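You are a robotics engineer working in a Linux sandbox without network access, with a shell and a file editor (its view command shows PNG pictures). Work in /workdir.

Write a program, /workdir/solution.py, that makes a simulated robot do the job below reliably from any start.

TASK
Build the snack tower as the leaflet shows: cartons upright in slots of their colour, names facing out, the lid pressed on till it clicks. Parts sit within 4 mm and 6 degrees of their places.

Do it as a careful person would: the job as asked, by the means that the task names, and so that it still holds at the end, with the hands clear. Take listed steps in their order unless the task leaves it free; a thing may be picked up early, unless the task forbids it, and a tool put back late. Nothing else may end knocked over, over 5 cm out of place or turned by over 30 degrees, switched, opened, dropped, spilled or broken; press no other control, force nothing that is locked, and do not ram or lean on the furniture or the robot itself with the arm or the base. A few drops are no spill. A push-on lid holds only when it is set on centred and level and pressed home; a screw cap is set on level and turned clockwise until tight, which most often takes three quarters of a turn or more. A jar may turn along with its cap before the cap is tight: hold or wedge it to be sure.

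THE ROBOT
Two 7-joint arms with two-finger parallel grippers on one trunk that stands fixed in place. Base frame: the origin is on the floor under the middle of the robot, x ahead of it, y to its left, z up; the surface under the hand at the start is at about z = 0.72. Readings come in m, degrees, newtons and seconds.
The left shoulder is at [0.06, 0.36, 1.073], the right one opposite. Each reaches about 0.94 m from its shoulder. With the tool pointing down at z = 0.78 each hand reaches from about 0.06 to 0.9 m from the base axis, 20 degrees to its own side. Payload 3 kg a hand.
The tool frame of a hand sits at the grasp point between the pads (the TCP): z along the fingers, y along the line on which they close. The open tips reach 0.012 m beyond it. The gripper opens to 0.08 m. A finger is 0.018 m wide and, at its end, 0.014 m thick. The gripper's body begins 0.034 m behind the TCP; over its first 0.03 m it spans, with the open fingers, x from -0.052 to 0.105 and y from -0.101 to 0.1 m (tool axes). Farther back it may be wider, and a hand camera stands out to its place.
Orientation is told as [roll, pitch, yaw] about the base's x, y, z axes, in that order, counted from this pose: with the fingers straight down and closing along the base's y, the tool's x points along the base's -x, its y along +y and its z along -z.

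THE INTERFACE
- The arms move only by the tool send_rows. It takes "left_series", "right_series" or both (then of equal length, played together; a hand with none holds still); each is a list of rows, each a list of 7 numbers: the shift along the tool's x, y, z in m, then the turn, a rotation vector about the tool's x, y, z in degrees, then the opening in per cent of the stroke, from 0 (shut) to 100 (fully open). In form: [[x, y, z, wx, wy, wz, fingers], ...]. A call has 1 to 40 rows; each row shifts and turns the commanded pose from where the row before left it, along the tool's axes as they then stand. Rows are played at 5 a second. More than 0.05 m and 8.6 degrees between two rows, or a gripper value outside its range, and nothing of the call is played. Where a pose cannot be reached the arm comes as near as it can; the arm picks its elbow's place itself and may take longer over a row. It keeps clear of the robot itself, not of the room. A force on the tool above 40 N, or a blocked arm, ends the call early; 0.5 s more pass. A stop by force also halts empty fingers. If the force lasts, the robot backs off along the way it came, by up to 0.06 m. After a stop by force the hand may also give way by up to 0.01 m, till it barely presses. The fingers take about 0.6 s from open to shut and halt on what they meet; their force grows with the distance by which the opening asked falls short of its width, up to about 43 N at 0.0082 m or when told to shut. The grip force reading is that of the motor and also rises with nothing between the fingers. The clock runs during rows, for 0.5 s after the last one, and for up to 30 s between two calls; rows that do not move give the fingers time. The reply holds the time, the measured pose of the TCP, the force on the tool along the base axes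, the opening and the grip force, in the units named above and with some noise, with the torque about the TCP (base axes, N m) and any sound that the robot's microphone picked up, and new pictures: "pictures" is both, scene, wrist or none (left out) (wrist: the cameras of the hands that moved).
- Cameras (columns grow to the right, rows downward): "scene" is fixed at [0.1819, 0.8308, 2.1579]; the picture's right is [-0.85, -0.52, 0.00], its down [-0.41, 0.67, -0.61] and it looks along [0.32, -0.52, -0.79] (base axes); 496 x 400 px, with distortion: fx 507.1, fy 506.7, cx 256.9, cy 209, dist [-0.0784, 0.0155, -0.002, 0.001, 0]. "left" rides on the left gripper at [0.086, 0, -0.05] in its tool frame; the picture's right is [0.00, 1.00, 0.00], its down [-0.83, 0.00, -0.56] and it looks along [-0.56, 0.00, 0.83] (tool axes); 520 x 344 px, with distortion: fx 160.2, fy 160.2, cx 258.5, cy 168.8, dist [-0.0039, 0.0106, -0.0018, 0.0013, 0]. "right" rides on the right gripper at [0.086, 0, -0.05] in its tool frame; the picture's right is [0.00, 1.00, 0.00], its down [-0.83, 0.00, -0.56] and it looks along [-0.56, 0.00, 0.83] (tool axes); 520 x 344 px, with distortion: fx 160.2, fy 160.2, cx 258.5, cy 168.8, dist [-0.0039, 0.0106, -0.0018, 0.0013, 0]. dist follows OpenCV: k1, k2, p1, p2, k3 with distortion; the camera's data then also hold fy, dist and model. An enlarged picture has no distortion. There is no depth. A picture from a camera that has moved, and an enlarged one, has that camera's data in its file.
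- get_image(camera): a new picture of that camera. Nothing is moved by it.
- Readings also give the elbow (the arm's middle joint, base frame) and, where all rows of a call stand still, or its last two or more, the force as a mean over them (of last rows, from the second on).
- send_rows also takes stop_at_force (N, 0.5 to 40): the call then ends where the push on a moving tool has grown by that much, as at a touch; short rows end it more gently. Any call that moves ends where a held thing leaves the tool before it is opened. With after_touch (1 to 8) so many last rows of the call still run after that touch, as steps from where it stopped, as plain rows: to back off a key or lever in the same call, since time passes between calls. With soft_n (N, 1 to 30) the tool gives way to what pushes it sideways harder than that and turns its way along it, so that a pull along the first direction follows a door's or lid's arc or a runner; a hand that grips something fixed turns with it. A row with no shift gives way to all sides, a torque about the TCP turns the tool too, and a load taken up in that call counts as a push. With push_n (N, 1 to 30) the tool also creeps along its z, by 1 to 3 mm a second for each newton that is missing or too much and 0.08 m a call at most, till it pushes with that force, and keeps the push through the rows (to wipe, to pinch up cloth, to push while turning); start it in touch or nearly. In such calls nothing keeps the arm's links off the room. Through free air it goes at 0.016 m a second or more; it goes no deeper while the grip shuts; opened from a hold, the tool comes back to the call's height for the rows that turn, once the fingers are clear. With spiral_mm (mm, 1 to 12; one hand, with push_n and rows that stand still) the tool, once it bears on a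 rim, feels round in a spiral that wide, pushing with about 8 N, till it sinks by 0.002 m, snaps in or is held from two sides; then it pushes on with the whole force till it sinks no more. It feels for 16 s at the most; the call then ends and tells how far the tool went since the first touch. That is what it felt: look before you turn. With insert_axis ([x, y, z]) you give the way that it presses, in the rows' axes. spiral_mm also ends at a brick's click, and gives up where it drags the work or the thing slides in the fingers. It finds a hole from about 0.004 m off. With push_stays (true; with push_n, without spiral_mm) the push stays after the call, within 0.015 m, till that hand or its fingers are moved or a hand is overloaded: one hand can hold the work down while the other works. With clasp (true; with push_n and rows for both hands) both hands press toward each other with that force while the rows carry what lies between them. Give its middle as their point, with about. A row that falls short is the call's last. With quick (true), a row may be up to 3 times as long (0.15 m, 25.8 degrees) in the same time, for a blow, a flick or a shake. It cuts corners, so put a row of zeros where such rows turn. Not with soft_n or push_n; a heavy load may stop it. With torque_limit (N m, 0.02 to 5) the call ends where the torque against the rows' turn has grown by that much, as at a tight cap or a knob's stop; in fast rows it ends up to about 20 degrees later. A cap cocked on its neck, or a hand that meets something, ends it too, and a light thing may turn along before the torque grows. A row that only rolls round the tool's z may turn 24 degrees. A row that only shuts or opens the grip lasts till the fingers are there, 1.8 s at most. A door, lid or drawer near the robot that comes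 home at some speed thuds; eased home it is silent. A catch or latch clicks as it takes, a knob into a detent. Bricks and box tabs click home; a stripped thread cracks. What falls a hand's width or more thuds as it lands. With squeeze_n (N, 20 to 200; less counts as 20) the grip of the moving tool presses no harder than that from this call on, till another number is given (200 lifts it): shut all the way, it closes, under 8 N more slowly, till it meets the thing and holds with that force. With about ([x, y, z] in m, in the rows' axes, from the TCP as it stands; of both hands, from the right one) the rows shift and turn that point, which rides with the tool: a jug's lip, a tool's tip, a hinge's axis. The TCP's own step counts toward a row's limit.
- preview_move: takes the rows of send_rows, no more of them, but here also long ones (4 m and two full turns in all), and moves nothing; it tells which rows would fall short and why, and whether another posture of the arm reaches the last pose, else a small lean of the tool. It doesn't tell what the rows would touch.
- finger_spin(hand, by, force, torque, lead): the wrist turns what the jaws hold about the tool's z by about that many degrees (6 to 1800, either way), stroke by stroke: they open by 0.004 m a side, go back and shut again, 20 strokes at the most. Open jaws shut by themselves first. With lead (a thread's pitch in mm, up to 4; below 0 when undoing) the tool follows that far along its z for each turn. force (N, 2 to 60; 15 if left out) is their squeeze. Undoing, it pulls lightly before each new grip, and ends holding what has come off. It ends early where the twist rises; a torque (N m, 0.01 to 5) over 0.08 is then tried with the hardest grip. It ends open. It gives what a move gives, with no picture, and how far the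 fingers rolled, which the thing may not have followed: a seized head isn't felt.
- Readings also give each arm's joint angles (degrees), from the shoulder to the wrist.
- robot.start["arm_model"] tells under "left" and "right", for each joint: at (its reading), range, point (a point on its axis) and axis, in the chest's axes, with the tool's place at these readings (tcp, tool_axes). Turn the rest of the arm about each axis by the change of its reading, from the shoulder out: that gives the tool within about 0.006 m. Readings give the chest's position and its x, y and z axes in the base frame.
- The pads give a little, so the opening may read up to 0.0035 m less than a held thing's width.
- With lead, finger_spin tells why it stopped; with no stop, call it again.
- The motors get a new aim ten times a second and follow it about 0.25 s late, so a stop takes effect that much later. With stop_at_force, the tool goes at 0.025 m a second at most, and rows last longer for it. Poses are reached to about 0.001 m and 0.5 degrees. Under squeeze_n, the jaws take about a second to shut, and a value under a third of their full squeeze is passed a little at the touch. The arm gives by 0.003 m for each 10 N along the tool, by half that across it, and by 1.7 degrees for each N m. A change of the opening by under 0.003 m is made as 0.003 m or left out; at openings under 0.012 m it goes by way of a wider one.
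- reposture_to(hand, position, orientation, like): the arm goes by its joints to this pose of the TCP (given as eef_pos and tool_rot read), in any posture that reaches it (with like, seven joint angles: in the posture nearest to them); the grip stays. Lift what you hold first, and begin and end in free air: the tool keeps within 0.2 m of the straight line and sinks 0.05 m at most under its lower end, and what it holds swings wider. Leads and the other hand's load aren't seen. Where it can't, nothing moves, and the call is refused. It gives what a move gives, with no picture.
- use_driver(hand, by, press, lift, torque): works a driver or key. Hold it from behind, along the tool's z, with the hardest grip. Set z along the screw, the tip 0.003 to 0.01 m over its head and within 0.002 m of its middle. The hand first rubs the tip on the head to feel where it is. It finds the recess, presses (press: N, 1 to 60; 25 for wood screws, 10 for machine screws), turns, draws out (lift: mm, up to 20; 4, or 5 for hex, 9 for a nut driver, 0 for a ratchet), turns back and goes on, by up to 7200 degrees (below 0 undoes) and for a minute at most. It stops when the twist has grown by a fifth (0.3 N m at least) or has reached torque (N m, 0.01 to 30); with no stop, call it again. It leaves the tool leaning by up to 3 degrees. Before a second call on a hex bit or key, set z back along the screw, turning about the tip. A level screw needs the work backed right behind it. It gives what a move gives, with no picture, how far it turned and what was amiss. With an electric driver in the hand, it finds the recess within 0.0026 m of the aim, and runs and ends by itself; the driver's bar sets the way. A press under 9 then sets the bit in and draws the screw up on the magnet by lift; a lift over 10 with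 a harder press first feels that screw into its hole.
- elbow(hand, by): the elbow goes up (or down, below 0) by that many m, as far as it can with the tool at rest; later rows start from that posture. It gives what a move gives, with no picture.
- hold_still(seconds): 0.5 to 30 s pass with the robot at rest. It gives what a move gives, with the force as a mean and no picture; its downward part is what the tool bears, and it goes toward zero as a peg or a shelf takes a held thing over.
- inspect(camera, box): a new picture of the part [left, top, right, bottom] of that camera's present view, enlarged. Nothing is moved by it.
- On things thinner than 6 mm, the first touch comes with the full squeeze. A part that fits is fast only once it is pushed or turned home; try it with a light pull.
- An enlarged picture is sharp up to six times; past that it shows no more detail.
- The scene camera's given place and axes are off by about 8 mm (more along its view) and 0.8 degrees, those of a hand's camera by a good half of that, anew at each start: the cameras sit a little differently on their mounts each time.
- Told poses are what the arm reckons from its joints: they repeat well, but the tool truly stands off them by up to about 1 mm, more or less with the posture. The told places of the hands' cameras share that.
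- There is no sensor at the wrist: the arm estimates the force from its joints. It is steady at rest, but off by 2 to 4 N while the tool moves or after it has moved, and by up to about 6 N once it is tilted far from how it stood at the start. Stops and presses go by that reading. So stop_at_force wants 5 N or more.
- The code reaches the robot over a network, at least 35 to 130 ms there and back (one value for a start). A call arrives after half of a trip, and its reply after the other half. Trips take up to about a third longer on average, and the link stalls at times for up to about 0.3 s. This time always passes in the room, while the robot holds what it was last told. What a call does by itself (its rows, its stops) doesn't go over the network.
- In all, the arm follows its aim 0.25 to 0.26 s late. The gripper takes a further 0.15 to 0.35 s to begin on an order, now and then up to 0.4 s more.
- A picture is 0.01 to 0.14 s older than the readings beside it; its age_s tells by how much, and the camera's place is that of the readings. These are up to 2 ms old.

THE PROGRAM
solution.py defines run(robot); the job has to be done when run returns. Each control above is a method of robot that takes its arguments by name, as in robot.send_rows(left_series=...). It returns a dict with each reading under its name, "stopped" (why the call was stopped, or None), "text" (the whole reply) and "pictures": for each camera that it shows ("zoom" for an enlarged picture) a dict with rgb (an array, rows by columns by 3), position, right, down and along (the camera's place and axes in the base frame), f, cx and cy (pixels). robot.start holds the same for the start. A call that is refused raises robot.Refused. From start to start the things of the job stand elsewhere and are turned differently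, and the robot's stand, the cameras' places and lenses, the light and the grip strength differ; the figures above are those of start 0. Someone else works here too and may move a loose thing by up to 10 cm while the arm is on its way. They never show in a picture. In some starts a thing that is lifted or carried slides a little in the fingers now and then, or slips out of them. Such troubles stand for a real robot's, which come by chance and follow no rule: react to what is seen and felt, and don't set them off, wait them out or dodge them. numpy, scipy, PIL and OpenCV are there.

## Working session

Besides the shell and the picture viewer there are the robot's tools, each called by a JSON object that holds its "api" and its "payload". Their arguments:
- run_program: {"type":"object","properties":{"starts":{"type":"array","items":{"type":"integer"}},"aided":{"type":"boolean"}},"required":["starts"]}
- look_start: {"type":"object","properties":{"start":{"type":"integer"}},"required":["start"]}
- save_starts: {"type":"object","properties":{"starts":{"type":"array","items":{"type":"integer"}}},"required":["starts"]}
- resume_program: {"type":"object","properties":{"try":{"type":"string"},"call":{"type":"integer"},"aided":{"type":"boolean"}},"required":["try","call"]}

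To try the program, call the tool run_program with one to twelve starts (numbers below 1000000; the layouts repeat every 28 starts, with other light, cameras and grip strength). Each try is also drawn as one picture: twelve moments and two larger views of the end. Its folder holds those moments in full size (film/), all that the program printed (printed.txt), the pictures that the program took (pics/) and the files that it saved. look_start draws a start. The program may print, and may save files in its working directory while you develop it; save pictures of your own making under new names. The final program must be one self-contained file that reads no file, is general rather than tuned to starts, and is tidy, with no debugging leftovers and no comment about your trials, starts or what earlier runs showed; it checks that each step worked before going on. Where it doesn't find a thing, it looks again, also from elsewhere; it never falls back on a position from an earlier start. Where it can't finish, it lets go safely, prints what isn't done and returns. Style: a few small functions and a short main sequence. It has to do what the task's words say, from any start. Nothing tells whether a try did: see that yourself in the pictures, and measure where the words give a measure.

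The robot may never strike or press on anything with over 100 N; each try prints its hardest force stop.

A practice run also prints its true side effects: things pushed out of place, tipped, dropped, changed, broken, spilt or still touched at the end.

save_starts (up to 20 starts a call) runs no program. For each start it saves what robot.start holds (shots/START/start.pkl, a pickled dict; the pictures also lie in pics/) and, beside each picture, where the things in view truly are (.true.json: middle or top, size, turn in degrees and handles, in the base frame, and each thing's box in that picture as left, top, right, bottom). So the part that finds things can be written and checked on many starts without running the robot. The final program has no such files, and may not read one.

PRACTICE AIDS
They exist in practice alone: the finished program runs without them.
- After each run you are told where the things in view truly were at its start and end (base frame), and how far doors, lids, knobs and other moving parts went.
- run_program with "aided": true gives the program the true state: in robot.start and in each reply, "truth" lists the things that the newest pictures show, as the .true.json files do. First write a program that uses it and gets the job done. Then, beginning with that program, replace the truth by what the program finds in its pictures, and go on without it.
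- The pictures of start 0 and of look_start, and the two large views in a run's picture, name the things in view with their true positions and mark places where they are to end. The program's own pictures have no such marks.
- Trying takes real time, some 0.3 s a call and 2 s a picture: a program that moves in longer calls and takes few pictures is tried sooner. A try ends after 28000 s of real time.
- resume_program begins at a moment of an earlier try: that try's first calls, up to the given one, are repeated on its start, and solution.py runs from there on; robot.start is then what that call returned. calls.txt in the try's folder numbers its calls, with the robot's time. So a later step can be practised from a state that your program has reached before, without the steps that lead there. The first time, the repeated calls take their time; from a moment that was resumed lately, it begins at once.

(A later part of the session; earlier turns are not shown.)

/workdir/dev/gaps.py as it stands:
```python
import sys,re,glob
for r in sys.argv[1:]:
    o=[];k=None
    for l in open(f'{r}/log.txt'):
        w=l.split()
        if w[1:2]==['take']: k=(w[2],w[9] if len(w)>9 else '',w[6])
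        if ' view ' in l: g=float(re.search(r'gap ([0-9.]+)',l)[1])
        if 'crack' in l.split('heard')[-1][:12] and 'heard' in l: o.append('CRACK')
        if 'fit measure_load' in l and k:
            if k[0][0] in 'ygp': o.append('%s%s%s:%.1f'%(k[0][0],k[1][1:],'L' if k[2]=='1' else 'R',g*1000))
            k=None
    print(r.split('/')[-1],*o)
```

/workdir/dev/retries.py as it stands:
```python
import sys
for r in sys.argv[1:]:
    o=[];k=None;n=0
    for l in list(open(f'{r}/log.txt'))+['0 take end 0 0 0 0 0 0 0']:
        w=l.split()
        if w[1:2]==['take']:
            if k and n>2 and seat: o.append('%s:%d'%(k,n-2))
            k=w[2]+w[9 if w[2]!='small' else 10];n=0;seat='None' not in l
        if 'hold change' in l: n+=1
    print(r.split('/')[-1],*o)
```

```bash
cd /workdir && grep -H "slide_tier large" runs/03[0-4]_*/log.txt runs/025_*/log.txt | sed -e 's/runs.//; s/.log.txt//' | cut -c1-170; python3 dev/gaps.py runs/034_*; python3 dev/retries.py runs/034_*; grep -h -B3 RAISED runs/034_start8[48]/log.txt | cut -c1-150
```

```text
031_start57:  77.2 slide_tier large tier cost 7.1 side -1 tilt 20 w0 (0.8049 -0.0195 0.7200 y-90.0 t0.0) -> None (0.7299 0.0005 0.7200 y-130.0 t0.0) call 31
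031_start57: 121.5     fit slide_tier large tier 1.00 [0.3 1.2 0.0 | 0.0 0.0 3.2] ERR [-1.3  1.   0. ] yaw 0 tilt 0/0
033_start84:  73.6 slide_tier large tier cost 5.5 side -1 tilt 10 w0 (0.8059 -0.0689 0.7200 y-89.9 t0.0) -> None (0.7609 -0.0889 0.7200 y-109.9 t0.0) call 31
033_start84: 106.8     fit slide_tier large tier 0.99 [-0.1 0.7 0.0 | 0.0 0.0 2.7] ERR [0.8 1.3 0. ] yaw -0 tilt 0/0
033_start85:  72.0 slide_tier large tier cost 7.1 side -1 tilt 20 w0 (0.8049 -0.0200 0.7200 y-90.0 t0.0) -> None (0.7299 0.0000 0.7200 y-130.0 t0.0) call 31
033_start85: 111.5     fit slide_tier large tier 0.99 [1.5 2.8 0.0 | 0.0 0.0 3.1] ERR [-0.6  0.   0. ] yaw 0 tilt 0/0
033_start90:  72.5 slide_tier large tier cost 5.3 side 1 tilt 10 w0 (0.7678 -0.0029 0.7200 y90.2 t0.0) -> None (0.7378 -0.0429 0.7200 y90.2 t0.0) call 31
033_start90:  98.3     fit slide_tier large tier 0.95 [0.1 -2.6 0.0 | 0.0 0.0 0.3] ERR [-1.1 -0.1  0. ] yaw -0 tilt 0/0
033_start92:  75.0 slide_tier large tier cost 5.0 side -1 tilt 10 w0 (0.8065 -0.1037 0.7200 y-92.4 t0.0) -> None (0.7615 -0.1037 0.7200 y-92.4 t0.0) call 31
033_start92: 114.6     fit slide_tier large tier 0.96 [-0.4 -0.4 0.0 | 0.0 0.0 -0.0] ERR [-0.4 -0.7  0. ] yaw -0 tilt 0/0
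033_start93: 102.2 slide_tier large tier cost 8.1 side 1 tilt 10 w0 (0.8048 0.0300 0.7200 y-90.1 t0.0) -> None (0.7298 0.0300 0.7200 y-90.1 t0.0) call 43
033_start93: 127.8     fit slide_tier large tier 0.98 [0.4 3.7 0.0 | 0.0 0.0 0.1] ERR [ 0.8 -0.2  0. ] yaw 0 tilt 0/0
033_start95:  74.5 slide_tier large tier cost 4.6 side 1 tilt 0 w0 (0.7551 0.0314 0.7200 y-90.0 t0.0) -> None (0.7251 0.0314 0.7200 y-90.0 t0.0) call 31
033_start95: 105.9     fit slide_tier large tier 0.97 [0.2 0.7 0.0 | 0.0 0.0 0.0] ERR [0.2 1.6 0. ] yaw -0 tilt 0/0
034_start84:  75.7 slide_tier large tier cost 5.5 side -1 tilt 10 w0 (0.8059 -0.0689 0.7200 y-89.9 t0.0) -> None (0.7609 -0.0889 0.7200 y-109.9 t0.0) call 31
034_start84: 110.6     fit slide_tier large tier 0.98 [-0.3 1.7 0.0 | 0.0 0.0 2.6] ERR [0.1 1.7 0. ] yaw -0 tilt 0/0
025_start28:  73.2 slide_tier large tier cost 5.7 side -1 tilt 10 w0 (0.8052 -0.0695 0.7200 y-90.0 t0.0) -> None (0.7602 -0.0895 0.7200 y-110.0 t0.0) call 31
025_start28: 106.1     fit slide_tier large tier 0.97 [-0.1 1.5 0.0 | 0.0 0.0 2.3] ERR [ 0.  -0.2  0. ] yaw 0 tilt 0
025_start34:  73.8 slide_tier large tier cost 5.4 side 1 tilt 10 w0 (0.7678 -0.0033 0.7200 y90.2 t0.0) -> None (0.7378 -0.0433 0.7200 y90.2 t0.0) call 31
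025_start34: 101.3     fit slide_tier large tier 0.99 [-0.9 -1.2 0.0 | 0.0 0.0 0.4] ERR [ 0.2 -1.1  0. ] yaw -0 tilt 0
025_start36:  74.1 slide_tier large tier cost 5.2 side -1 tilt 10 w0 (0.8058 -0.1037 0.7200 y-92.4 t0.0) -> None (0.7608 -0.1037 0.7200 y-92.4 t0.0) call 32
025_start36: 107.2     fit slide_tier large tier 0.96 [-0.3 -0.4 0.0 | 0.0 0.0 -0.0] ERR [-0.9 -0.4  0. ] yaw -0 tilt 0
025_start37: 106.3 slide_tier large tier cost 8.3 side 1 tilt 10 w0 (0.8048 0.0309 0.7200 y-90.0 t0.0) -> None (0.7298 0.0309 0.7200 y-90.0 t0.0) call 44
025_start37: 132.5     fit slide_tier large tier 0.97 [-0.1 2.7 0.0 | 0.0 0.0 0.2] ERR [-0.3  0.5  0. ] yaw 0 tilt 0
025_start39:  75.9 slide_tier large tier cost 4.8 side 1 tilt 0 w0 (0.7549 0.0303 0.7200 y-90.0 t0.0) -> None (0.7249 0.0303 0.7200 y-90.0 t0.0) call 31
025_start39: 107.4     fit slide_tier large tier 0.97 [-0.3 2.2 0.0 | 0.0 0.0 -0.1] ERR [-0.5  0.2  0. ] yaw -0 tilt 0
025_start41:  75.9 slide_tier large tier cost 4.7 side 1 tilt 0 w0 (0.7450 -0.0106 0.7200 y-89.0 t0.0) -> None (0.7300 -0.0306 0.7200 y-89.0 t0.0) call 33
025_start41: 109.8     fit slide_tier large tier 0.96 [-1.3 -0.3 0.0 | 0.0 0.0 -0.2] ERR [-0.2  0.3  0. ] yaw -0 tilt 0
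034_start115 y20R:18.6 y20L:18.6 y52R:50.2 g20R:18.3 g20R:18.3 g52L:50.2 g20R:18.6 p38R:37.4 p38R:37.4 p38R:37.4 p16R:15.7 p38R:37.4
034_start84 y52R:49.8 y52L:49.3 y52R:50.3 g20L:18.3 g20L:18.6 g52L:49.9 g20R:18.1 p38R:37.4 p38R:37.8 p38R:37.4 p16R:15.8 p38R:38.2
034_start87 y20R:18.0 y20L:17.4 y52R:49.0 g20R:17.4 g20R:17.4 g52L:49.0 g20R:17.4 p38R:37.1 p38R:37.1 p38R:37.1 p16R:15.7 p38R:37.1
034_start88 y52L:50.4 y52R:50.4 y52R:50.2 g20L:19.0 g20L:19.2 g20R:19.0 p38R:37.4 p38L:37.4 p38L:37.4 p41R:40.6 p38R:37.4
034_start115
034_start84 greenw20:1
034_start87
034_start88
 386.4   view 49 call 185 right (0.8126 -0.3300 0.8576 y149.2 t0.1) gap 0.037 elb 14 aimerr [-0.2 -0.2 -0.5 | -0.1 -0.0 0.1]
 388.3   view 50 call 187 right (0.8358 -0.2915 0.8271 y149.3 t0.1) gap 0.037 elb 12 aimerr [0.0 -0.2 -0.1 | -0.1 0.0 -0.0]
 389.4     fit confirm small tier 0.13 [0.3 -1.3 0.0 | 0.0 0.0 0.4] ERR [-16.7  93.2   0.5] yaw 91 tilt 0/0
 389.4 RAISED Surprise the small tier is not where it was
--
 500.0   view 66 call 264 left (0.5765 -0.2041 0.7940 y-102.7 t0.3) gap 0.0354 elb 35 aimerr [0.3 -1.2 0.0 | 0.2 -0.1 0.1]
 502.0   view 67 call 266 left (0.5332 -0.1949 0.8541 y-102.7 t0.1) gap 0.0354 elb 45 aimerr [-0.0 -0.7 -0.1 | 0.1 -0.1 0.1]
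 504.0     fit confirm lid 0.08 [0.5 -2.7 0.0 | 0.0 0.0 -0.0] ERR [ 46.6 -85.5   0. ] yaw 92 tilt 0/0
 504.0 RAISED Surprise the lid is not where it was
```

View /workdir/runs/034_start87/film.png

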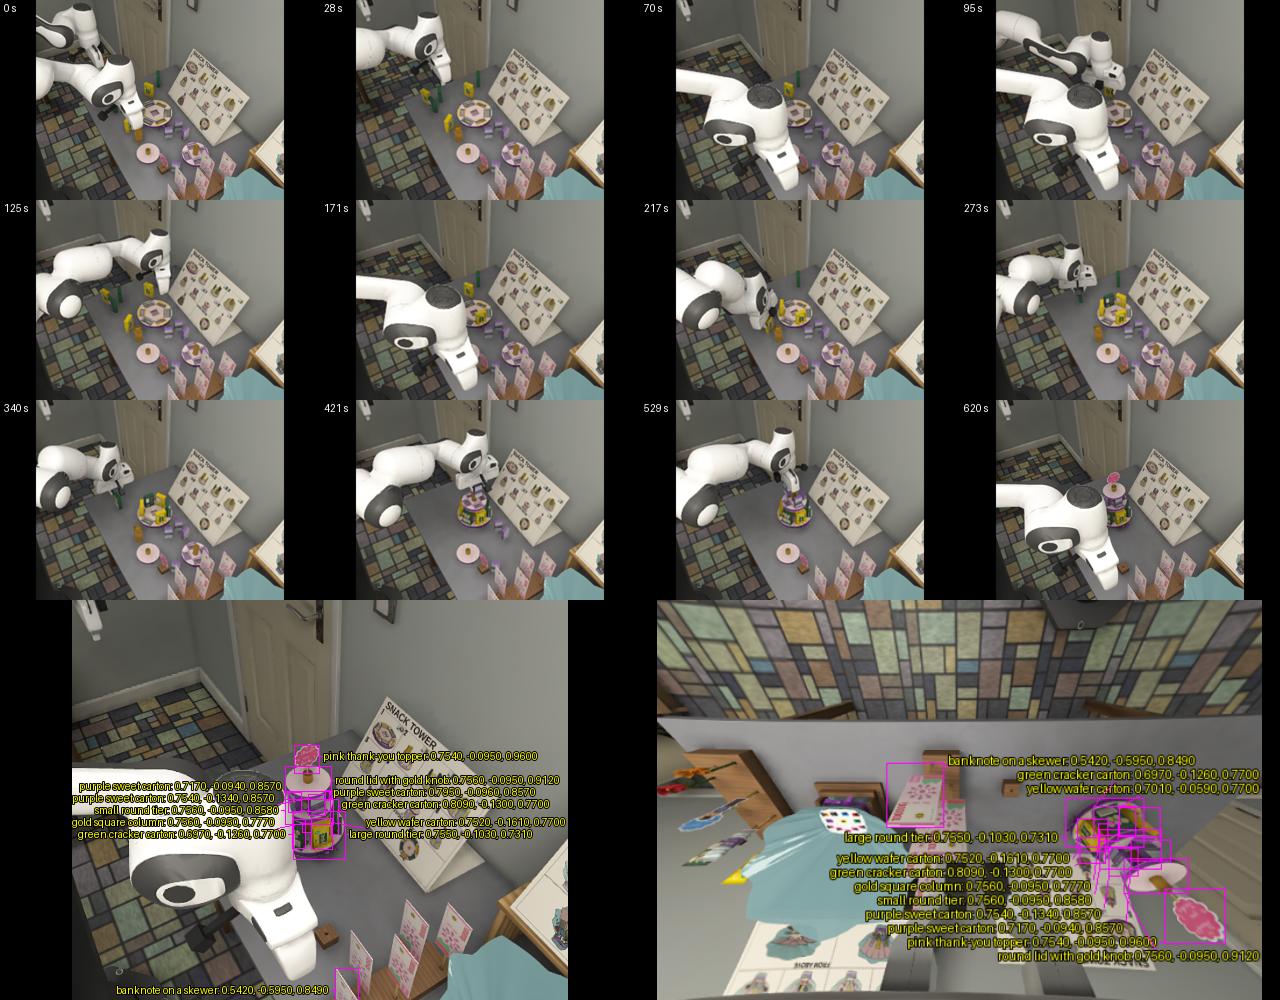

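```bash
cd /workdir && cat mk.sh && ./mk.sh final && python3 -m pyflakes solution.py 2>&1 | head; grep -n "open(\|pickle\|truth\|print(" solution.py; awk 'length>130' solution.py | wc -l; md5sum solution.py
```

```text
#!/bin/bash
cd /workdir; cat src/[1-6]*.py > solution.py; [ "$1" = final ] || cat dev/trace.py >> solution.py; python3 -m py_compile solution.py && wc -l solution.py
1424 solution.py
python3.13: No module named pyflakes
527:def read_print(views, part, solids):
1125:                read_print(views, part, solids_of(parts))
1201:            if read_print([view], part, self.solids()):
1399:                print("Looking again:", surprise)
1422:        print("Stopped:", reason)
1424:    print("Not in place: " + ", ".join(job.undone()) if job.undone() else "The tower is built.")
0
ca1d4886030a7479699f1e7daf02db6f  solution.py
```

{"api": "run_program", "payload": {"starts": [14,15,16,17,18,19,20]}}

```text
start 14: the program ran to its end; ended at 822 s after 435 calls; force stops 0; side effects: none; picture: runs/035_start14/film.png
truly, at the start (base frame, m): large round tier middle [0.754, -0.105, 0.731], turned -91.0 degrees; yellow wafer carton middle [0.605, -0.158, 0.764], turned -82.0 degrees; green cracker carton middle [0.567, 0.109, 0.764], turned -106.0 degrees; yellow wafer carton middle [0.574, -0.019, 0.764], turned 42.0 degrees; green cracker carton middle [0.545, -0.111, 0.764], turned 78.0 degrees; yellow wafer carton middle [0.884, 0.071, 0.764], turned 32.0 degrees; green cracker carton middle [0.615, 0.165, 0.764], turned -6.0 degrees; gold square column middle [0.786, 0.088, 0.771], turned 121.0 degrees; small round tier middle [0.793, -0.385, 0.762], turned 105.0 degrees; purple sweet carton middle [0.522, -0.251, 0.755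], turned -22.0 degrees; purple sweet carton middle [0.674, -0.386, 0.755], turned 93.0 degrees; purple sweet carton middle [0.545, -0.182, 0.755], turned 176.0 degrees; purple sweet carton middle [0.575, -0.439, 0.755], turned 54.0 degrees; pink thank-you topper middle [0.626, -0.395, 0.78], turned -90.0 degrees; round lid with gold knob middle [0.625, -0.27, 0.738], turned -90.0 degrees; banknote on a skewer middle [0.602, -0.55, 0.849], turned -90.0 degrees
truly, at the end (base frame, m): large round tier middle [0.754, -0.106, 0.731], turned -91.0 degrees; yellow wafer carton middle [0.697, -0.104, 0.77], turned -91.0 degrees; green cracker carton middle [0.729, -0.161, 0.77], turned -33.0 degrees; yellow wafer carton middle [0.796, -0.051, 0.77], turned 149.0 degrees; green cracker carton middle [0.731, -0.049, 0.77], turned -152.0 degrees; yellow wafer carton middle [0.794, -0.163, 0.77], turned 29.0 degrees; green cracker carton middle [0.827, -0.108, 0.77], turned 88.0 degrees; gold square column middle [0.763, -0.106, 0.777], turned 88.0 degrees; small round tier middle [0.763, -0.106, 0.858], turned -3.0 degrees; purple sweet carton middle [0.76, -0.145, 0.857], turned -3.0 degrees; purple sweet carton middle [0.765, -0.067, 0.857], turned 178.0 degrees; purple sweet carton middle [0.724, -0.104, 0.857], turned -93.0 degrees; purple sweet carton middle [0.802, -0.108, 0.857], turned 87.0 degrees; pink thank-you topper middle [0.763, -0.105, 0.96], turned -91.0 degrees; round lid with gold knob middle [0.763, -0.106, 0.912], turned -144.0 degrees; banknote on a skewer middle [0.542, -0.595, 0.849], turned -90.0 degrees
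Looking again: the yellow is not where it was
Looking again: the column did not go in
The tower is built.

start 15: the program ran to its end; ended at 153 s after 64 calls; force stops 0; side effects: none; picture: runs/035_start15/film.png
truly, at the start (base frame, m): large round tier middle [0.796, -0.07, 0.731], turned -90.0 degrees; yellow wafer carton middle [0.541, -0.209, 0.764], turned -162.0 degrees; green cracker carton middle [0.65, -0.046, 0.764], turned -142.0 degrees; yellow wafer carton middle [0.775, 0.111, 0.764], turned -94.0 degrees; green cracker carton middle [0.613, 0.055, 0.764], turned 105.0 degrees; yellow wafer carton middle [0.679, 0.063, 0.764], turned -100.0 degrees; green cracker carton middle [0.599, 0.137, 0.764], turned 97.0 degrees; gold square column middle [0.568, -0.095, 0.771], turned -158.0 degrees; small round tier middle [0.834, -0.32, 0.762], turned 6.0 degrees; purple sweet carton middle [0.606, -0.393, 0.755], turned 133.0 degrees; purple sweet carton middle [0.766, -0.214, 0.755], turned -151.0 degrees; purple sweet carton middle [0.568, -0.016, 0.755], turned -105.0 degrees; purple sweet carton middle [0.727, -0.391, 0.755], turned -141.0 degrees; pink thank-you topper middle [0.676, -0.345, 0.78], turned -90.0 degrees; round lid with gold knob middle [0.642, -0.226, 0.738], turned -86.0 degrees; banknote on a skewer middle [0.652, -0.5, 0.849], turned -90.0 degrees
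truly, at the end (base frame, m): large round tier middle [0.796, -0.07, 0.731], turned -90.0 degrees; yellow wafer carton middle [0.541, -0.209, 0.764], turned -162.0 degrees; green cracker carton middle [0.65, -0.046, 0.764], turned -142.0 degrees; yellow wafer carton middle [0.775, 0.111, 0.764], turned -94.0 degrees; green cracker carton middle [0.613, 0.055, 0.764], turned 105.0 degrees; yellow wafer carton middle [0.679, 0.063, 0.764], turned -100.0 degrees; green cracker carton middle [0.599, 0.137, 0.764], turned 97.0 degrees; gold square column middle [0.568, -0.095, 0.771], turned -158.0 degrees; small round tier middle [0.834, -0.32, 0.762], turned 6.0 degrees; purple sweet carton middle [0.606, -0.393, 0.755], turned 133.0 degrees; purple sweet carton middle [0.766, -0.214, 0.755], turned -151.0 degrees; purple sweet carton middle [0.568, -0.016, 0.755], turned -105.0 degrees; purple sweet carton middle [0.727, -0.391, 0.755], turned -141.0 degrees; pink thank-you topper middle [0.676, -0.345, 0.78], turned -90.0 degrees; round lid with gold knob middle [0.642, -0.226, 0.738], turned -86.0 degrees; banknote on a skewer middle [0.592, -0.545, 0.849], turned -90.0 degrees
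Stopped: not found: column
Not in place: yellow, green, column, small tier, purple, lid, topper

start 16: the program ran to its end; ended at 587 s after 299 calls; force stops 0; side effects: none; picture: runs/035_start16/film.png
truly, at the start (base frame, m): large round tier middle [0.696, 0.03, 0.731], turned -90.0 degrees; yellow wafer carton middle [0.546, 0.006, 0.764], turned 138.0 degrees; green cracker carton middle [0.761, 0.229, 0.764], turned -161.0 degrees; yellow wafer carton middle [0.546, 0.104, 0.764], turned -113.0 degrees; green cracker carton middle [0.511, 0.255, 0.764], turned -91.0 degrees; yellow wafer carton middle [0.678, 0.298, 0.764], turned 40.0 degrees; green cracker carton middle [0.47, 0.173, 0.764], turned 123.0 degrees; gold square column middle [0.564, 0.182, 0.771], turned 173.0 degrees; small round tier middle [0.734, -0.257, 0.762], turned 89.0 degrees; purple sweet carton middle [0.532, -0.225, 0.755], turned -148.0 degrees; purple sweet carton middle [0.693, 0.199, 0.755], turned 10.0 degrees; purple sweet carton middle [0.537, -0.304, 0.755], turned 64.0 degrees; purple sweet carton middle [0.47, -0.016, 0.755], turned 35.0 degrees; pink thank-you topper middle [0.576, -0.245, 0.78], turned -90.0 degrees; round lid with gold knob middle [0.584, -0.122, 0.738], turned -91.0 degrees; banknote on a skewer middle [0.552, -0.4, 0.849], turned -90.0 degrees
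truly, at the end (base frame, m): large round tier middle [0.696, 0.03, 0.731], turned -90.0 degrees; yellow wafer carton middle [0.738, -0.026, 0.77], turned 30.0 degrees; green cracker carton middle [0.77, 0.031, 0.77], turned 91.0 degrees; yellow wafer carton middle [0.64, 0.03, 0.77], turned -88.0 degrees; green cracker carton middle [0.672, 0.086, 0.77], turned -150.0 degrees; yellow wafer carton middle [0.738, 0.086, 0.77], turned 150.0 degrees; green cracker carton middle [0.672, -0.026, 0.77], turned -30.0 degrees; gold square column middle [0.705, 0.03, 0.777], turned -180.0 degrees; small round tier middle [0.705, 0.03, 0.858], turned 0.0 degrees; purple sweet carton middle [0.705, 0.068, 0.857], turned -179.0 degrees; purple sweet carton middle [0.667, 0.03, 0.857], turned -90.0 degrees; purple sweet carton middle [0.745, 0.03, 0.857], turned 91.0 degrees; purple sweet carton middle [0.706, -0.009, 0.857], turned 1.0 degrees; pink thank-you topper middle [0.704, 0.029, 0.96], turned -89.0 degrees; round lid with gold knob middle [0.705, 0.03, 0.912], turned 179.0 degrees; banknote on a skewer middle [0.492, -0.445, 0.849], turned -90.0 degrees
The tower is built.

start 17: the program ran to its end; ended at 573 s after 293 calls; force stops 0; side effects: none; picture: runs/035_start17/film.png
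truly, at the start (base frame, m): large round tier middle [0.73, -0.118, 0.731], turned -91.0 degrees; yellow wafer carton middle [0.545, -0.159, 0.764], turned -11.0 degrees; green cracker carton middle [0.506, 0.149, 0.764], turned -103.0 degrees; yellow wafer carton middle [0.858, 0.08, 0.764], turned 64.0 degrees; green cracker carton middle [0.55, 0.051, 0.764], turned -147.0 degrees; yellow wafer carton middle [0.757, 0.056, 0.764], turned 161.0 degrees; green cracker carton middle [0.637, 0.159, 0.764], turned -34.0 degrees; gold square column middle [0.618, 0.068, 0.771], turned -23.0 degrees; small round tier middle [0.782, -0.393, 0.762], turned -179.0 degrees; purple sweet carton middle [0.632, 0.001, 0.755], turned 168.0 degrees; purple sweet carton middle [0.518, -0.083, 0.755], turned -22.0 degrees; purple sweet carton middle [0.8, -0.286, 0.755], turned -107.0 degrees; purple sweet carton middle [0.581, -0.451, 0.755], turned 159.0 degrees; pink thank-you topper middle [0.626, -0.395, 0.78], turned -90.0 degrees; round lid with gold knob middle [0.644, -0.282, 0.738], turned -97.0 degrees; banknote on a skewer middle [0.602, -0.55, 0.849], turned -90.0 degrees
truly, at the end (base frame, m): large round tier middle [0.73, -0.118, 0.731], turned -91.0 degrees; yellow wafer carton middle [0.771, -0.062, 0.77], turned 148.0 degrees; green cracker carton middle [0.707, -0.062, 0.77], turned -151.0 degrees; yellow wafer carton middle [0.77, -0.175, 0.77], turned 29.0 degrees; green cracker carton middle [0.705, -0.173, 0.77], turned -31.0 degrees; yellow wafer carton middle [0.674, -0.116, 0.77], turned -91.0 degrees; green cracker carton middle [0.804, -0.119, 0.77], turned 90.0 degrees; gold square column middle [0.739, -0.118, 0.777], turned 179.0 degrees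; small round tier middle [0.739, -0.119, 0.858], turned 89.0 degrees; purple sweet carton middle [0.701, -0.118, 0.857], turned -91.0 degrees; purple sweet carton middle [0.739, -0.158, 0.857], turned -1.0 degrees; purple sweet carton middle [0.778, -0.119, 0.857], turned 89.0 degrees; pink thank-you topper middle [0.739, -0.117, 0.96], turned -92.0 degrees; round lid with gold knob middle [0.739, -0.119, 0.912], turned -143.0 degrees; banknote on a skewer middle [0.542, -0.595, 0.849], turned -90.0 degrees; banknote on a skewer middle [0.602, -0.55, 0.849], turned -90.0 degrees
The tower is built.

start 18: the program ran to its end; ended at 637 s after 317 calls; force stops 0; side effects: none; picture: runs/035_start18/film.png
truly, at the start (base frame, m): large round tier middle [0.796, 0.03, 0.731], turned -90.0 degrees; yellow wafer carton middle [0.789, 0.245, 0.764], turned 109.0 degrees; green cracker carton middle [0.634, 0.002, 0.764], turned -94.0 degrees; yellow wafer carton middle [0.698, 0.19, 0.764], turned 34.0 degrees; green cracker carton middle [0.603, 0.251, 0.764], turned 178.0 degrees; yellow wafer carton middle [0.637, 0.091, 0.764], turned -78.0 degrees; green cracker carton middle [0.575, 0.181, 0.764], turned -6.0 degrees; gold square column middle [0.71, 0.277, 0.771], turned -57.0 degrees; small round tier middle [0.766, -0.259, 0.762], turned 97.0 degrees; purple sweet carton middle [0.583, 0.124, 0.755], turned 95.0 degrees; purple sweet carton middle [0.579, -0.228, 0.755], turned -101.0 degrees; purple sweet carton middle [0.875, -0.106, 0.755], turned 158.0 degrees; purple sweet carton middle [0.776, -0.111, 0.755], turned 99.0 degrees; pink thank-you topper middle [0.676, -0.246, 0.78], turned -90.0 degrees; round lid with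 gold knob middle [0.616, -0.108, 0.738], turned -91.0 degrees; banknote on a skewer middle [0.652, -0.4, 0.849], turned -90.0 degrees
truly, at the end (base frame, m): large round tier middle [0.737, 0.004, 0.731], turned -53.0 degrees; yellow wafer carton middle [0.736, 0.074, 0.77], turned -172.0 degrees; green cracker carton middle [0.685, 0.034, 0.77], turned -112.0 degrees; yellow wafer carton middle [0.692, -0.03, 0.77], turned -52.0 degrees; green cracker carton middle [0.753, -0.055, 0.77], turned 8.0 degrees; yellow wafer carton middle [0.804, -0.016, 0.77], turned 68.0 degrees; green cracker carton middle [0.796, 0.049, 0.77], turned 128.0 degrees; gold square column middle [0.744, 0.009, 0.777], turned -143.0 degrees; small round tier middle [0.744, 0.009, 0.858], turned 37.0 degrees; purple sweet carton middle [0.713, -0.015, 0.857], turned -53.0 degrees; purple sweet carton middle [0.775, 0.033, 0.857], turned 127.0 degrees; purple sweet carton middle [0.767, -0.022, 0.857], turned 37.0 degrees; purple sweet carton middle [0.721, 0.04, 0.857], turned -143.0 degrees; pink thank-you topper middle [0.744, 0.009, 0.96], turned -53.0 degrees; round lid with gold knob middle [0.744, 0.009, 0.912], turned -146.0 degrees; banknote on a skewer middle [0.592, -0.445, 0.849], turned -90.0 degrees
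The tower is built.

start 19: the program ran to its end; ended at 711 s after 406 calls; force stops 0; side effects: none; picture: runs/035_start19/film.png
truly, at the start (base frame, m): large round tier middle [0.751, -0.134, 0.731], turned -93.0 degrees; yellow wafer carton middle [0.654, 0.044, 0.764], turned 77.0 degrees; green cracker carton middle [0.634, 0.132, 0.764], turned -36.0 degrees; yellow wafer carton middle [0.728, 0.179, 0.764], turned 150.0 degrees; green cracker carton middle [0.561, 0.084, 0.764], turned -5.0 degrees; yellow wafer carton middle [0.742, 0.107, 0.764], turned 146.0 degrees; green cracker carton middle [0.702, 0.016, 0.764], turned 82.0 degrees; gold square column middle [0.839, 0.029, 0.771], turned -88.0 degrees; small round tier middle [0.773, -0.428, 0.762], turned 175.0 degrees; purple sweet carton middle [0.537, -0.138, 0.755], turned -170.0 degrees; purple sweet carton middle [0.665, -0.411, 0.755], turned 105.0 degrees; purple sweet carton middle [0.507, -0.392, 0.755], turned -66.0 degrees; purple sweet carton middle [0.582, -0.474, 0.755], turned -25.0 degrees; pink thank-you topper middle [0.626, -0.395, 0.78], turned -90.0 degrees; round lid with gold knob middle [0.55, -0.267, 0.738], turned 162.0 degrees; banknote on a skewer middle [0.602, -0.55, 0.849], turned -90.0 degrees
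truly, at the end (base frame, m): large round tier middle [0.749, -0.134, 0.731], turned -93.0 degrees; yellow wafer carton middle [0.788, -0.192, 0.77], turned 27.0 degrees; green cracker carton middle [0.723, -0.188, 0.77], turned -33.0 degrees; yellow wafer carton middle [0.693, -0.131, 0.77], turned -93.0 degrees; green cracker carton middle [0.729, -0.078, 0.77], turned -153.0 degrees; yellow wafer carton middle [0.793, -0.08, 0.77], turned 147.0 degrees; green cracker carton middle [0.823, -0.138, 0.77], turned 88.0 degrees; gold square column middle [0.758, -0.135, 0.777], turned -3.0 degrees; small round tier middle [0.759, -0.135, 0.858], turned 86.0 degrees; purple sweet carton middle [0.72, -0.132, 0.857], turned -94.0 degrees; purple sweet carton middle [0.761, -0.096, 0.857], turned 176.0 degrees; purple sweet carton middle [0.756, -0.174, 0.857], turned -4.0 degrees; pink thank-you topper middle [0.758, -0.136, 0.96], turned -96.0 degrees; round lid with gold knob middle [0.759, -0.135, 0.912], turned 112.0 degrees; banknote on a skewer middle [0.542, -0.595, 0.849], turned -90.0 degrees; banknote on a skewer middle [0.602, -0.55, 0.849], turned -90.0 degrees
truly, parts that move: light switch rocker turns from -7 (shut) to 7 (open) degrees: 7 at the start, 7 to 7 on the way, 7 at the end
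Looking again: the yellow did not go in
Looking again: stopped in row 5 (right hand): the held thing left the tool; the commanded pose is now the measured one
The tower is built.

start 20: the program ran to its end; ended at 554 s after 294 calls; force stops 0; side effects: none; picture: runs/035_start20/film.png
truly, at the start (base frame, m): large round tier middle [0.696, -0.07, 0.731], turned -90.0 degrees; yellow wafer carton middle [0.545, 0.079, 0.764], turned 174.0 degrees; green cracker carton middle [0.452, 0.077, 0.764], turned 85.0 degrees; yellow wafer carton middle [0.717, 0.107, 0.764], turned -20.0 degrees; green cracker carton middle [0.513, -0.025, 0.764], turned -74.0 degrees; yellow wafer carton middle [0.593, 0.159, 0.764], turned 160.0 degrees; green cracker carton middle [0.438, 0.17, 0.764], turned -80.0 degrees; gold square column middle [0.505, 0.193, 0.771], turned -139.0 degrees; small round tier middle [0.698, -0.368, 0.762], turned -81.0 degrees; purple sweet carton middle [0.526, -0.315, 0.755], turned -165.0 degrees; purple sweet carton middle [0.463, -0.372, 0.755], turned -73.0 degrees; purple sweet carton middle [0.543, -0.085, 0.755], turned 30.0 degrees; purple sweet carton middle [0.531, -0.379, 0.755], turned -108.0 degrees; pink thank-you topper middle [0.576, -0.345, 0.78], turned -90.0 degrees; round lid with gold knob middle [0.547, -0.233, 0.738], turned -90.0 degrees; banknote on a skewer middle [0.552, -0.5, 0.849], turned -90.0 degrees
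truly, at the end (base frame, m): large round tier middle [0.696, -0.07, 0.731], turned -90.0 degrees; yellow wafer carton middle [0.738, -0.014, 0.77], turned 150.0 degrees; green cracker carton middle [0.77, -0.07, 0.77], turned 90.0 degrees; yellow wafer carton middle [0.639, -0.069, 0.77], turned -90.0 degrees; green cracker carton middle [0.672, -0.013, 0.77], turned -150.0 degrees; yellow wafer carton middle [0.738, -0.126, 0.77], turned 30.0 degrees; green cracker carton middle [0.672, -0.127, 0.77], turned -30.0 degrees; gold square column middle [0.705, -0.07, 0.777], turned 90.0 degrees; small round tier middle [0.705, -0.07, 0.858], turned 180.0 degrees; purple sweet carton middle [0.666, -0.07, 0.857], turned -90.0 degrees; purple sweet carton middle [0.744, -0.07, 0.857], turned 90.0 degrees; purple sweet carton middle [0.705, -0.109, 0.857], turned 0.0 degrees; pink thank-you topper middle [0.704, -0.069, 0.96], turned -92.0 degrees; round lid with gold knob middle [0.705, -0.07, 0.912], turned 178.0 degrees; banknote on a skewer middle [0.492, -0.545, 0.849], turned -90.0 degrees; banknote on a skewer middle [0.552, -0.5, 0.849], turned -90.0 degrees
The tower is built.
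```

```bash
cd /workdir && ./mk.sh
```

```text
1515 solution.py
```

{"api": "run_program", "payload": {"starts": [15,14,19], "aided": true}}

```text
start 15: the program ran to its end; ended at 562 s after 295 calls; force stops 0; side effects: none; picture: runs/036_start15/film.png
truly, at the start (base frame, m): large round tier middle [0.796, -0.07, 0.731], turned -90.0 degrees; yellow wafer carton middle [0.541, -0.209, 0.764], turned -162.0 degrees; green cracker carton middle [0.65, -0.046, 0.764], turned -142.0 degrees; yellow wafer carton middle [0.775, 0.111, 0.764], turned -94.0 degrees; green cracker carton middle [0.613, 0.055, 0.764], turned 105.0 degrees; yellow wafer carton middle [0.679, 0.063, 0.764], turned -100.0 degrees; green cracker carton middle [0.599, 0.137, 0.764], turned 97.0 degrees; gold square column middle [0.568, -0.095, 0.771], turned -158.0 degrees; small round tier middle [0.834, -0.32, 0.762], turned 6.0 degrees; purple sweet carton middle [0.606, -0.393, 0.755], turned 133.0 degrees; purple sweet carton middle [0.766, -0.214, 0.755], turned -151.0 degrees; purple sweet carton middle [0.568, -0.016, 0.755], turned -105.0 degrees; purple sweet carton middle [0.727, -0.391, 0.755], turned -141.0 degrees; pink thank-you topper middle [0.676, -0.345, 0.78], turned -90.0 degrees; round lid with gold knob middle [0.642, -0.226, 0.738], turned -86.0 degrees; banknote on a skewer middle [0.652, -0.5, 0.849], turned -90.0 degrees
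truly, at the end (base frame, m): large round tier middle [0.755, -0.097, 0.731], turned -37.0 degrees; yellow wafer carton middle [0.721, -0.143, 0.77], turned -38.0 degrees; green cracker carton middle [0.696, -0.083, 0.77], turned -97.0 degrees; yellow wafer carton middle [0.734, -0.03, 0.77], turned -157.0 degrees; green cracker carton middle [0.798, -0.039, 0.77], turned 143.0 degrees; yellow wafer carton middle [0.824, -0.099, 0.77], turned 83.0 degrees; green cracker carton middle [0.786, -0.15, 0.77], turned 22.0 degrees; gold square column middle [0.76, -0.091, 0.777], turned -127.0 degrees; small round tier middle [0.76, -0.091, 0.858], turned -37.0 degrees; purple sweet carton middle [0.729, -0.067, 0.857], turned -127.0 degrees; purple sweet carton middle [0.791, -0.114, 0.857], turned 53.0 degrees; purple sweet carton middle [0.736, -0.122, 0.857], turned -37.0 degrees; purple sweet carton middle [0.783, -0.06, 0.857], turned 143.0 degrees; pink thank-you topper middle [0.761, -0.091, 0.96], turned -39.0 degrees; round lid with gold knob middle [0.76, -0.091, 0.912], turned -34.0 degrees; banknote on a skewer middle [0.592, -0.545, 0.849], turned -90.0 degrees
The tower is built.
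real 426s cpu 29s views 77

start 14: the program ran to its end; ended at 689 s after 351 calls; force stops 0; side effects: none; picture: runs/036_start14/film.png
truly, at the start (base frame, m): large round tier middle [0.754, -0.105, 0.731], turned -91.0 degrees; yellow wafer carton middle [0.605, -0.158, 0.764], turned -82.0 degrees; green cracker carton middle [0.567, 0.109, 0.764], turned -106.0 degrees; yellow wafer carton middle [0.574, -0.019, 0.764], turned 42.0 degrees; green cracker carton middle [0.545, -0.111, 0.764], turned 78.0 degrees; yellow wafer carton middle [0.884, 0.071, 0.764], turned 32.0 degrees; green cracker carton middle [0.615, 0.165, 0.764], turned -6.0 degrees; gold square column middle [0.786, 0.088, 0.771], turned 121.0 degrees; small round tier middle [0.793, -0.385, 0.762], turned 105.0 degrees; purple sweet carton middle [0.522, -0.251, 0.755], turned -22.0 degrees; purple sweet carton middle [0.674, -0.386, 0.755], turned 93.0 degrees; purple sweet carton middle [0.545, -0.182, 0.755], turned 176.0 degrees; purple sweet carton middle [0.575, -0.439, 0.755], turned 54.0 degrees; pink thank-you topper middle [0.626, -0.395, 0.78], turned -90.0 degrees; round lid with gold knob middle [0.625, -0.27, 0.738], turned -90.0 degrees; banknote on a skewer middle [0.602, -0.55, 0.849], turned -90.0 degrees
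truly, at the end (base frame, m): large round tier middle [0.754, -0.105, 0.731], turned -91.0 degrees; yellow wafer carton middle [0.795, -0.162, 0.77], turned 29.0 degrees; green cracker carton middle [0.729, -0.162, 0.77], turned -32.0 degrees; yellow wafer carton middle [0.796, -0.05, 0.77], turned 149.0 degrees; green cracker carton middle [0.732, -0.049, 0.77], turned -151.0 degrees; yellow wafer carton middle [0.698, -0.105, 0.77], turned -91.0 degrees; green cracker carton middle [0.827, -0.107, 0.77], turned 89.0 degrees; gold square column middle [0.763, -0.106, 0.777], turned 89.0 degrees; small round tier middle [0.763, -0.106, 0.858], turned -1.0 degrees; purple sweet carton middle [0.762, -0.145, 0.857], turned -1.0 degrees; purple sweet carton middle [0.765, -0.067, 0.857], turned 179.0 degrees; purple sweet carton middle [0.724, -0.105, 0.857], turned -91.0 degrees; purple sweet carton middle [0.802, -0.107, 0.857], turned 89.0 degrees; pink thank-you topper middle [0.764, -0.107, 0.96], turned -92.0 degrees; round lid with gold knob middle [0.763, -0.106, 0.912], turned -140.0 degrees; banknote on a skewer middle [0.542, -0.595, 0.849], turned -90.0 degrees
Looking again: the small tier is not where it was
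The tower is built.
real 492s cpu 34s views 89

start 19: the program ran to its end; ended at 587 s after 330 calls; force stops 0; side effects: none; picture: runs/036_start19/film.png
truly, at the start (base frame, m): large round tier middle [0.751, -0.134, 0.731], turned -93.0 degrees; yellow wafer carton middle [0.654, 0.044, 0.764], turned 77.0 degrees; green cracker carton middle [0.634, 0.132, 0.764], turned -36.0 degrees; yellow wafer carton middle [0.728, 0.179, 0.764], turned 150.0 degrees; green cracker carton middle [0.561, 0.084, 0.764], turned -5.0 degrees; yellow wafer carton middle [0.742, 0.107, 0.764], turned 146.0 degrees; green cracker carton middle [0.702, 0.016, 0.764], turned 82.0 degrees; gold square column middle [0.839, 0.029, 0.771], turned -88.0 degrees; small round tier middle [0.773, -0.428, 0.762], turned 175.0 degrees; purple sweet carton middle [0.537, -0.138, 0.755], turned -170.0 degrees; purple sweet carton middle [0.665, -0.411, 0.755], turned 105.0 degrees; purple sweet carton middle [0.507, -0.392, 0.755], turned -66.0 degrees; purple sweet carton middle [0.582, -0.474, 0.755], turned -25.0 degrees; pink thank-you topper middle [0.626, -0.395, 0.78], turned -90.0 degrees; round lid with gold knob middle [0.55, -0.267, 0.738], turned 162.0 degrees; banknote on a skewer middle [0.602, -0.55, 0.849], turned -90.0 degrees
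truly, at the end (base frame, m): large round tier middle [0.751, -0.134, 0.731], turned -93.0 degrees; yellow wafer carton middle [0.789, -0.191, 0.77], turned 27.0 degrees; green cracker carton middle [0.724, -0.189, 0.77], turned -33.0 degrees; yellow wafer carton middle [0.694, -0.132, 0.77], turned -93.0 degrees; green cracker carton middle [0.73, -0.077, 0.77], turned -152.0 degrees; yellow wafer carton middle [0.794, -0.079, 0.77], turned 147.0 degrees; green cracker carton middle [0.824, -0.137, 0.77], turned 89.0 degrees; gold square column middle [0.76, -0.134, 0.777], turned -3.0 degrees; small round tier middle [0.76, -0.134, 0.858], turned 86.0 degrees; purple sweet carton middle [0.721, -0.131, 0.857], turned -94.0 degrees; purple sweet carton middle [0.763, -0.096, 0.857], turned 176.0 degrees; purple sweet carton middle [0.757, -0.174, 0.857], turned -4.0 degrees; pink thank-you topper middle [0.76, -0.133, 0.96], turned -96.0 degrees; round lid with gold knob middle [0.76, -0.134, 0.912], turned 112.0 degrees; banknote on a skewer middle [0.542, -0.595, 0.849], turned -90.0 degrees; banknote on a skewer middle [0.602, -0.55, 0.849], turned -90.0 degrees
Looking again: stopped in row 4 (right hand): the held thing left the tool; the commanded pose is now the measured one
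The tower is built.
real 438s cpu 28s views 84
```

```bash
cd /workdir && ls runs/035_start15 runs/035_start15/pics | head -70 | tr '\n' ' '; f=$(ls runs/035_start15/pics/*zoom*.json | head -1); cat $f; echo; head -40 runs/036_start15/log.txt | cut -c1-170
```

```text
runs/035_start15: calls.txt film film.png pics printed.txt solution.py  runs/035_start15/pics: 000_left.json 000_left.png 000_right.json 000_right.png 000_scene.json 000_scene.png 004_zoom.json 004_zoom.png 006_zoom.json 006_zoom.png 009_zoom.json 009_zoom.png 011_zoom.json 011_zoom.png 015_zoom.json 015_zoom.png 018_zoom.json 018_zoom.png 021_zoom.json 021_zoom.png 023_zoom.json 023_zoom.png 028_zoom.json 028_zoom.png 030_zoom.json 030_zoom.png 034_zoom.json 034_zoom.png 036_zoom.json 036_zoom.png 040_zoom.json 040_zoom.png 043_zoom.json 043_zoom.png 048_zoom.json 048_zoom.png 051_zoom.json 051_zoom.png 054_zoom.json 054_zoom.png 056_zoom.json 056_zoom.png 061_zoom.json 061_zoom.png 063_zoom.json 063_zoom.png 070_zoom.json 070_zoom.png 072_zoom.json 072_zoom.png 077_zoom.json 077_zoom.png 079_zoom.json 079_zoom.png {"position": [0.435, 0.2795, 1.0924], "right": [-0.0001, 1.0, -0.0023], "down": [0.8261, 0.0014, 0.5635], "along": [0.5635, -0.0018, -0.8261], "f": 162.9, "cx": 259.8, "cy": 169.2, "age_s": 0.028}
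   0.0 first_survey call 0
   6.1   view 0 call 3 left (0.5200 0.2801 1.0399 y0.0 t0.1) gap 0.0799 elb 2 aimerr [0.0 0.1 0.1 | 0.1 0.0 0.0]
   8.6   view 1 call 5 left (0.6000 0.0596 1.0399 y0.0 t0.0) gap 0.0799 elb 9 aimerr [0.0 -0.3 0.1 | 0.0 0.0 0.0]
  13.8   view 2 call 7 left (0.7499 0.0800 1.0397 y-150.1 t0.2) gap 0.0799 elb 39 aimerr [-0.1 -0.0 0.2 | 0.1 -0.1 0.1]
  16.5   view 3 call 9 left (0.7998 0.3005 1.0400 y-179.7 t0.2) gap 0.0799 elb 42 aimerr [-0.1 -0.4 -0.0 | -0.1 0.0 -0.2]
  26.6   view 4 call 12 right (0.5206 -0.2797 1.0397 y0.1 t0.1) gap 0.0799 elb 9 aimerr [-0.5 0.2 0.2 | 0.0 0.1 -0.1]
  29.2   view 5 call 14 right (0.6008 -0.0596 1.0399 y0.1 t0.1) gap 0.0799 elb 19 aimerr [-0.6 0.3 0.1 | 0.1 0.1 -0.1]
  34.2   view 6 call 16 right (0.7507 -0.0800 1.0400 y150.1 t0.0) gap 0.0799 elb 51 aimerr [0.5 -0.3 0.0 | 0.0 0.0 -0.1]
  36.8   view 7 call 18 right (0.7998 -0.3004 1.0399 y180.0 t0.3) gap 0.0799 elb 54 aimerr [-0.1 0.3 0.1 | 0.2 -0.1 0.0]
  36.8     fit calibrate large tier 0.84 [1.8 1.0 0.0 | 0.0 0.0 -0.0] ERR [13.5 -8.1  0. ] yaw 120 tilt 0/0
  50.6   view 8 call 20 right (0.7827 -0.0515 0.9396 y140.1 t0.1) gap 0.0799 elb 39 aimerr [0.6 -0.0 0.3 | -0.1 0.0 -0.1]
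  53.8   view 9 call 22 right (0.7874 -0.0581 0.9404 y59.9 t0.1) gap 0.0799 elb 23 aimerr [-0.2 -0.4 -0.3 | -0.0 0.1 0.1]
  56.9   view 10 call 24 right (0.8010 -0.0928 0.9400 y-20.0 t0.1) gap 0.0799 elb 7 aimerr [-0.6 -0.0 -0.0 | -0.1 0.0 -0.0]
  69.8   view 11 call 27 left (0.7292 -0.0553 0.9404 y-139.6 t0.3) gap 0.0799 elb 38 aimerr [0.9 0.1 -0.3 | 0.0 0.2 -0.3]
  73.0   view 12 call 29 left (0.7356 -0.0447 0.9400 y-59.9 t0.2) gap 0.0799 elb 27 aimerr [-0.0 0.6 -0.0 | 0.1 -0.0 -0.1]
  76.2   view 13 call 31 left (0.7521 -0.0158 0.9397 y20.3 t0.1) gap 0.0799 elb 12 aimerr [-0.3 -0.2 0.2 | 0.1 0.1 -0.2]
  76.2     fit first_survey large tier 0.89 [0.2 0.1 0.0 | 0.0 0.0 0.0] ERR [13.6 -7.9  0. ] yaw 120 tilt 0/0
  76.2 stand_up call 31
  76.2 slide_tier large tier cost 6.6 side -1 tilt 10 w0 (0.8051 -0.0701 0.7200 y-90.0 t0.0) -> None (0.7601 -0.0901 0.7200 y-30.0 t0.0) call 31
  99.3   view 14 call 34 right (0.8056 -0.0703 0.7878 y90.1 t9.8) gap 0.0 elb 12 aimerr [0.2 -0.4 0.1 | -0.0 0.1 -0.1]
  99.3     fit confirm large tier 0.96 [-0.6 -0.3 0.0 | 0.0 0.0 0.0] ERR [-0.2  0.6  0. ] yaw 0 tilt 0/0
 115.7   view 15 call 41 right (0.7603 -0.0906 0.8326 y149.9 t9.8) gap 0.0 elb 31 aimerr [0.3 0.1 0.2 | 0.1 0.1 0.1]
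 115.7     fit slide_tier large tier 0.94 [-0.5 -0.1 0.0 | 0.0 0.0 -6.8] ERR [-0.8 -0.6  0. ] yaw 0 tilt 0/0
 115.7 take yellow cost 0.0 side 1 tilt 0 w20 (0.7755 0.1105 0.7200 y-94.2 t0.0) -> 2 (0.7340 -0.0306 0.7260 y-156.9 t0.0) call 41
 129.9   view 16 call 44 left (0.7754 0.1110 0.8401 y-93.9 t0.2) gap 0.0314 elb 16 aimerr [0.4 -0.1 0.7 | 0.2 0.1 -0.2]
 129.9     fit confirm yellow 0.88 [0.1 -0.1 0.0 | 0.0 0.0 -0.4] ERR [ 0.4 -0.6  0. ] yaw -1 tilt 0/0
 135.2 put_in call 47
 138.9   view 17 call 49 left (0.7337 -0.0305 0.8968 y-156.6 t0.1) gap 0.019 elb 32 aimerr [-0.2 -0.2 0.9 | 0.1 -0.0 -0.2]
 138.9     fit measure_load yellow 0.97 [0.1 -0.3 -0.4 | 0.0 -0.0 0.2] ERR [-0.5 -0.2 -0.6] yaw 1 tilt 0/0
 138.9     hold change [0.1 -0.3 -0.4 | 0.0 -0.0 0.2] ERR [-0.5 -0.2 -0.6] yaw 1 tilt 0/0
 138.9     fit confirm large tier 0.96 [0.2 0.1 0.0 | 0.0 0.0 -0.1] ERR [-0.6 -0.6  0. ] yaw 0 tilt 0/0
 143.7   view 18 call 52 left (0.7346 -0.0310 0.8334 y-157.1 t0.1) gap 0.019 elb 32 aimerr [-0.0 0.1 -0.0 | 0.0 -0.0 -0.1]
 143.7     fit measure_load yellow 0.96 [-0.0 0.5 0.1 | 0.3 0.0 -0.2] ERR [-0.4 -0.  -0.9] yaw -0 tilt 0/0
 143.7     hold change [-0.0 0.5 0.1 | 0.3 0.0 -0.2] ERR [-0.4 -0.  -0.9] yaw -0 tilt 0/0
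 151.5   view 19 call 58 left (0.7346 -0.0305 0.8471 y-157.1 t0.1) gap 0.026 elb 32 aimerr [-0.0 0.0 0.1 | -0.1 0.0 0.0]
 151.5     fit put_in yellow 0.93 [0.5 0.1 -0.6 | 0.1 0.6 -0.1] ERR [-0.4 -1.  -0.6] yaw -0 tilt 0/1
 151.5 take yellow cost 0.2 side -1 tilt 10 w52 (0.6794 0.0623 0.7200 y-99.2 t0.0) -> 1 (0.8244 -0.0984 0.7260 y83.0 t0.0) call 58
 166.1   view 20 call 61 right (0.6791 0.0619 0.8416 y-9.3 t10.2) gap 0.0627 elb 39 aimerr [0.3 -0.3 -0.4 | -0.0 0.1 0.0]
 166.1     fit confirm yellow 0.86 [0.1 -1.1 0.0 | 0.0 0.0 0.0] ERR [-0.7 -0.6  0. ] yaw 1 tilt 0/0
 172.0 put_in call 64
```

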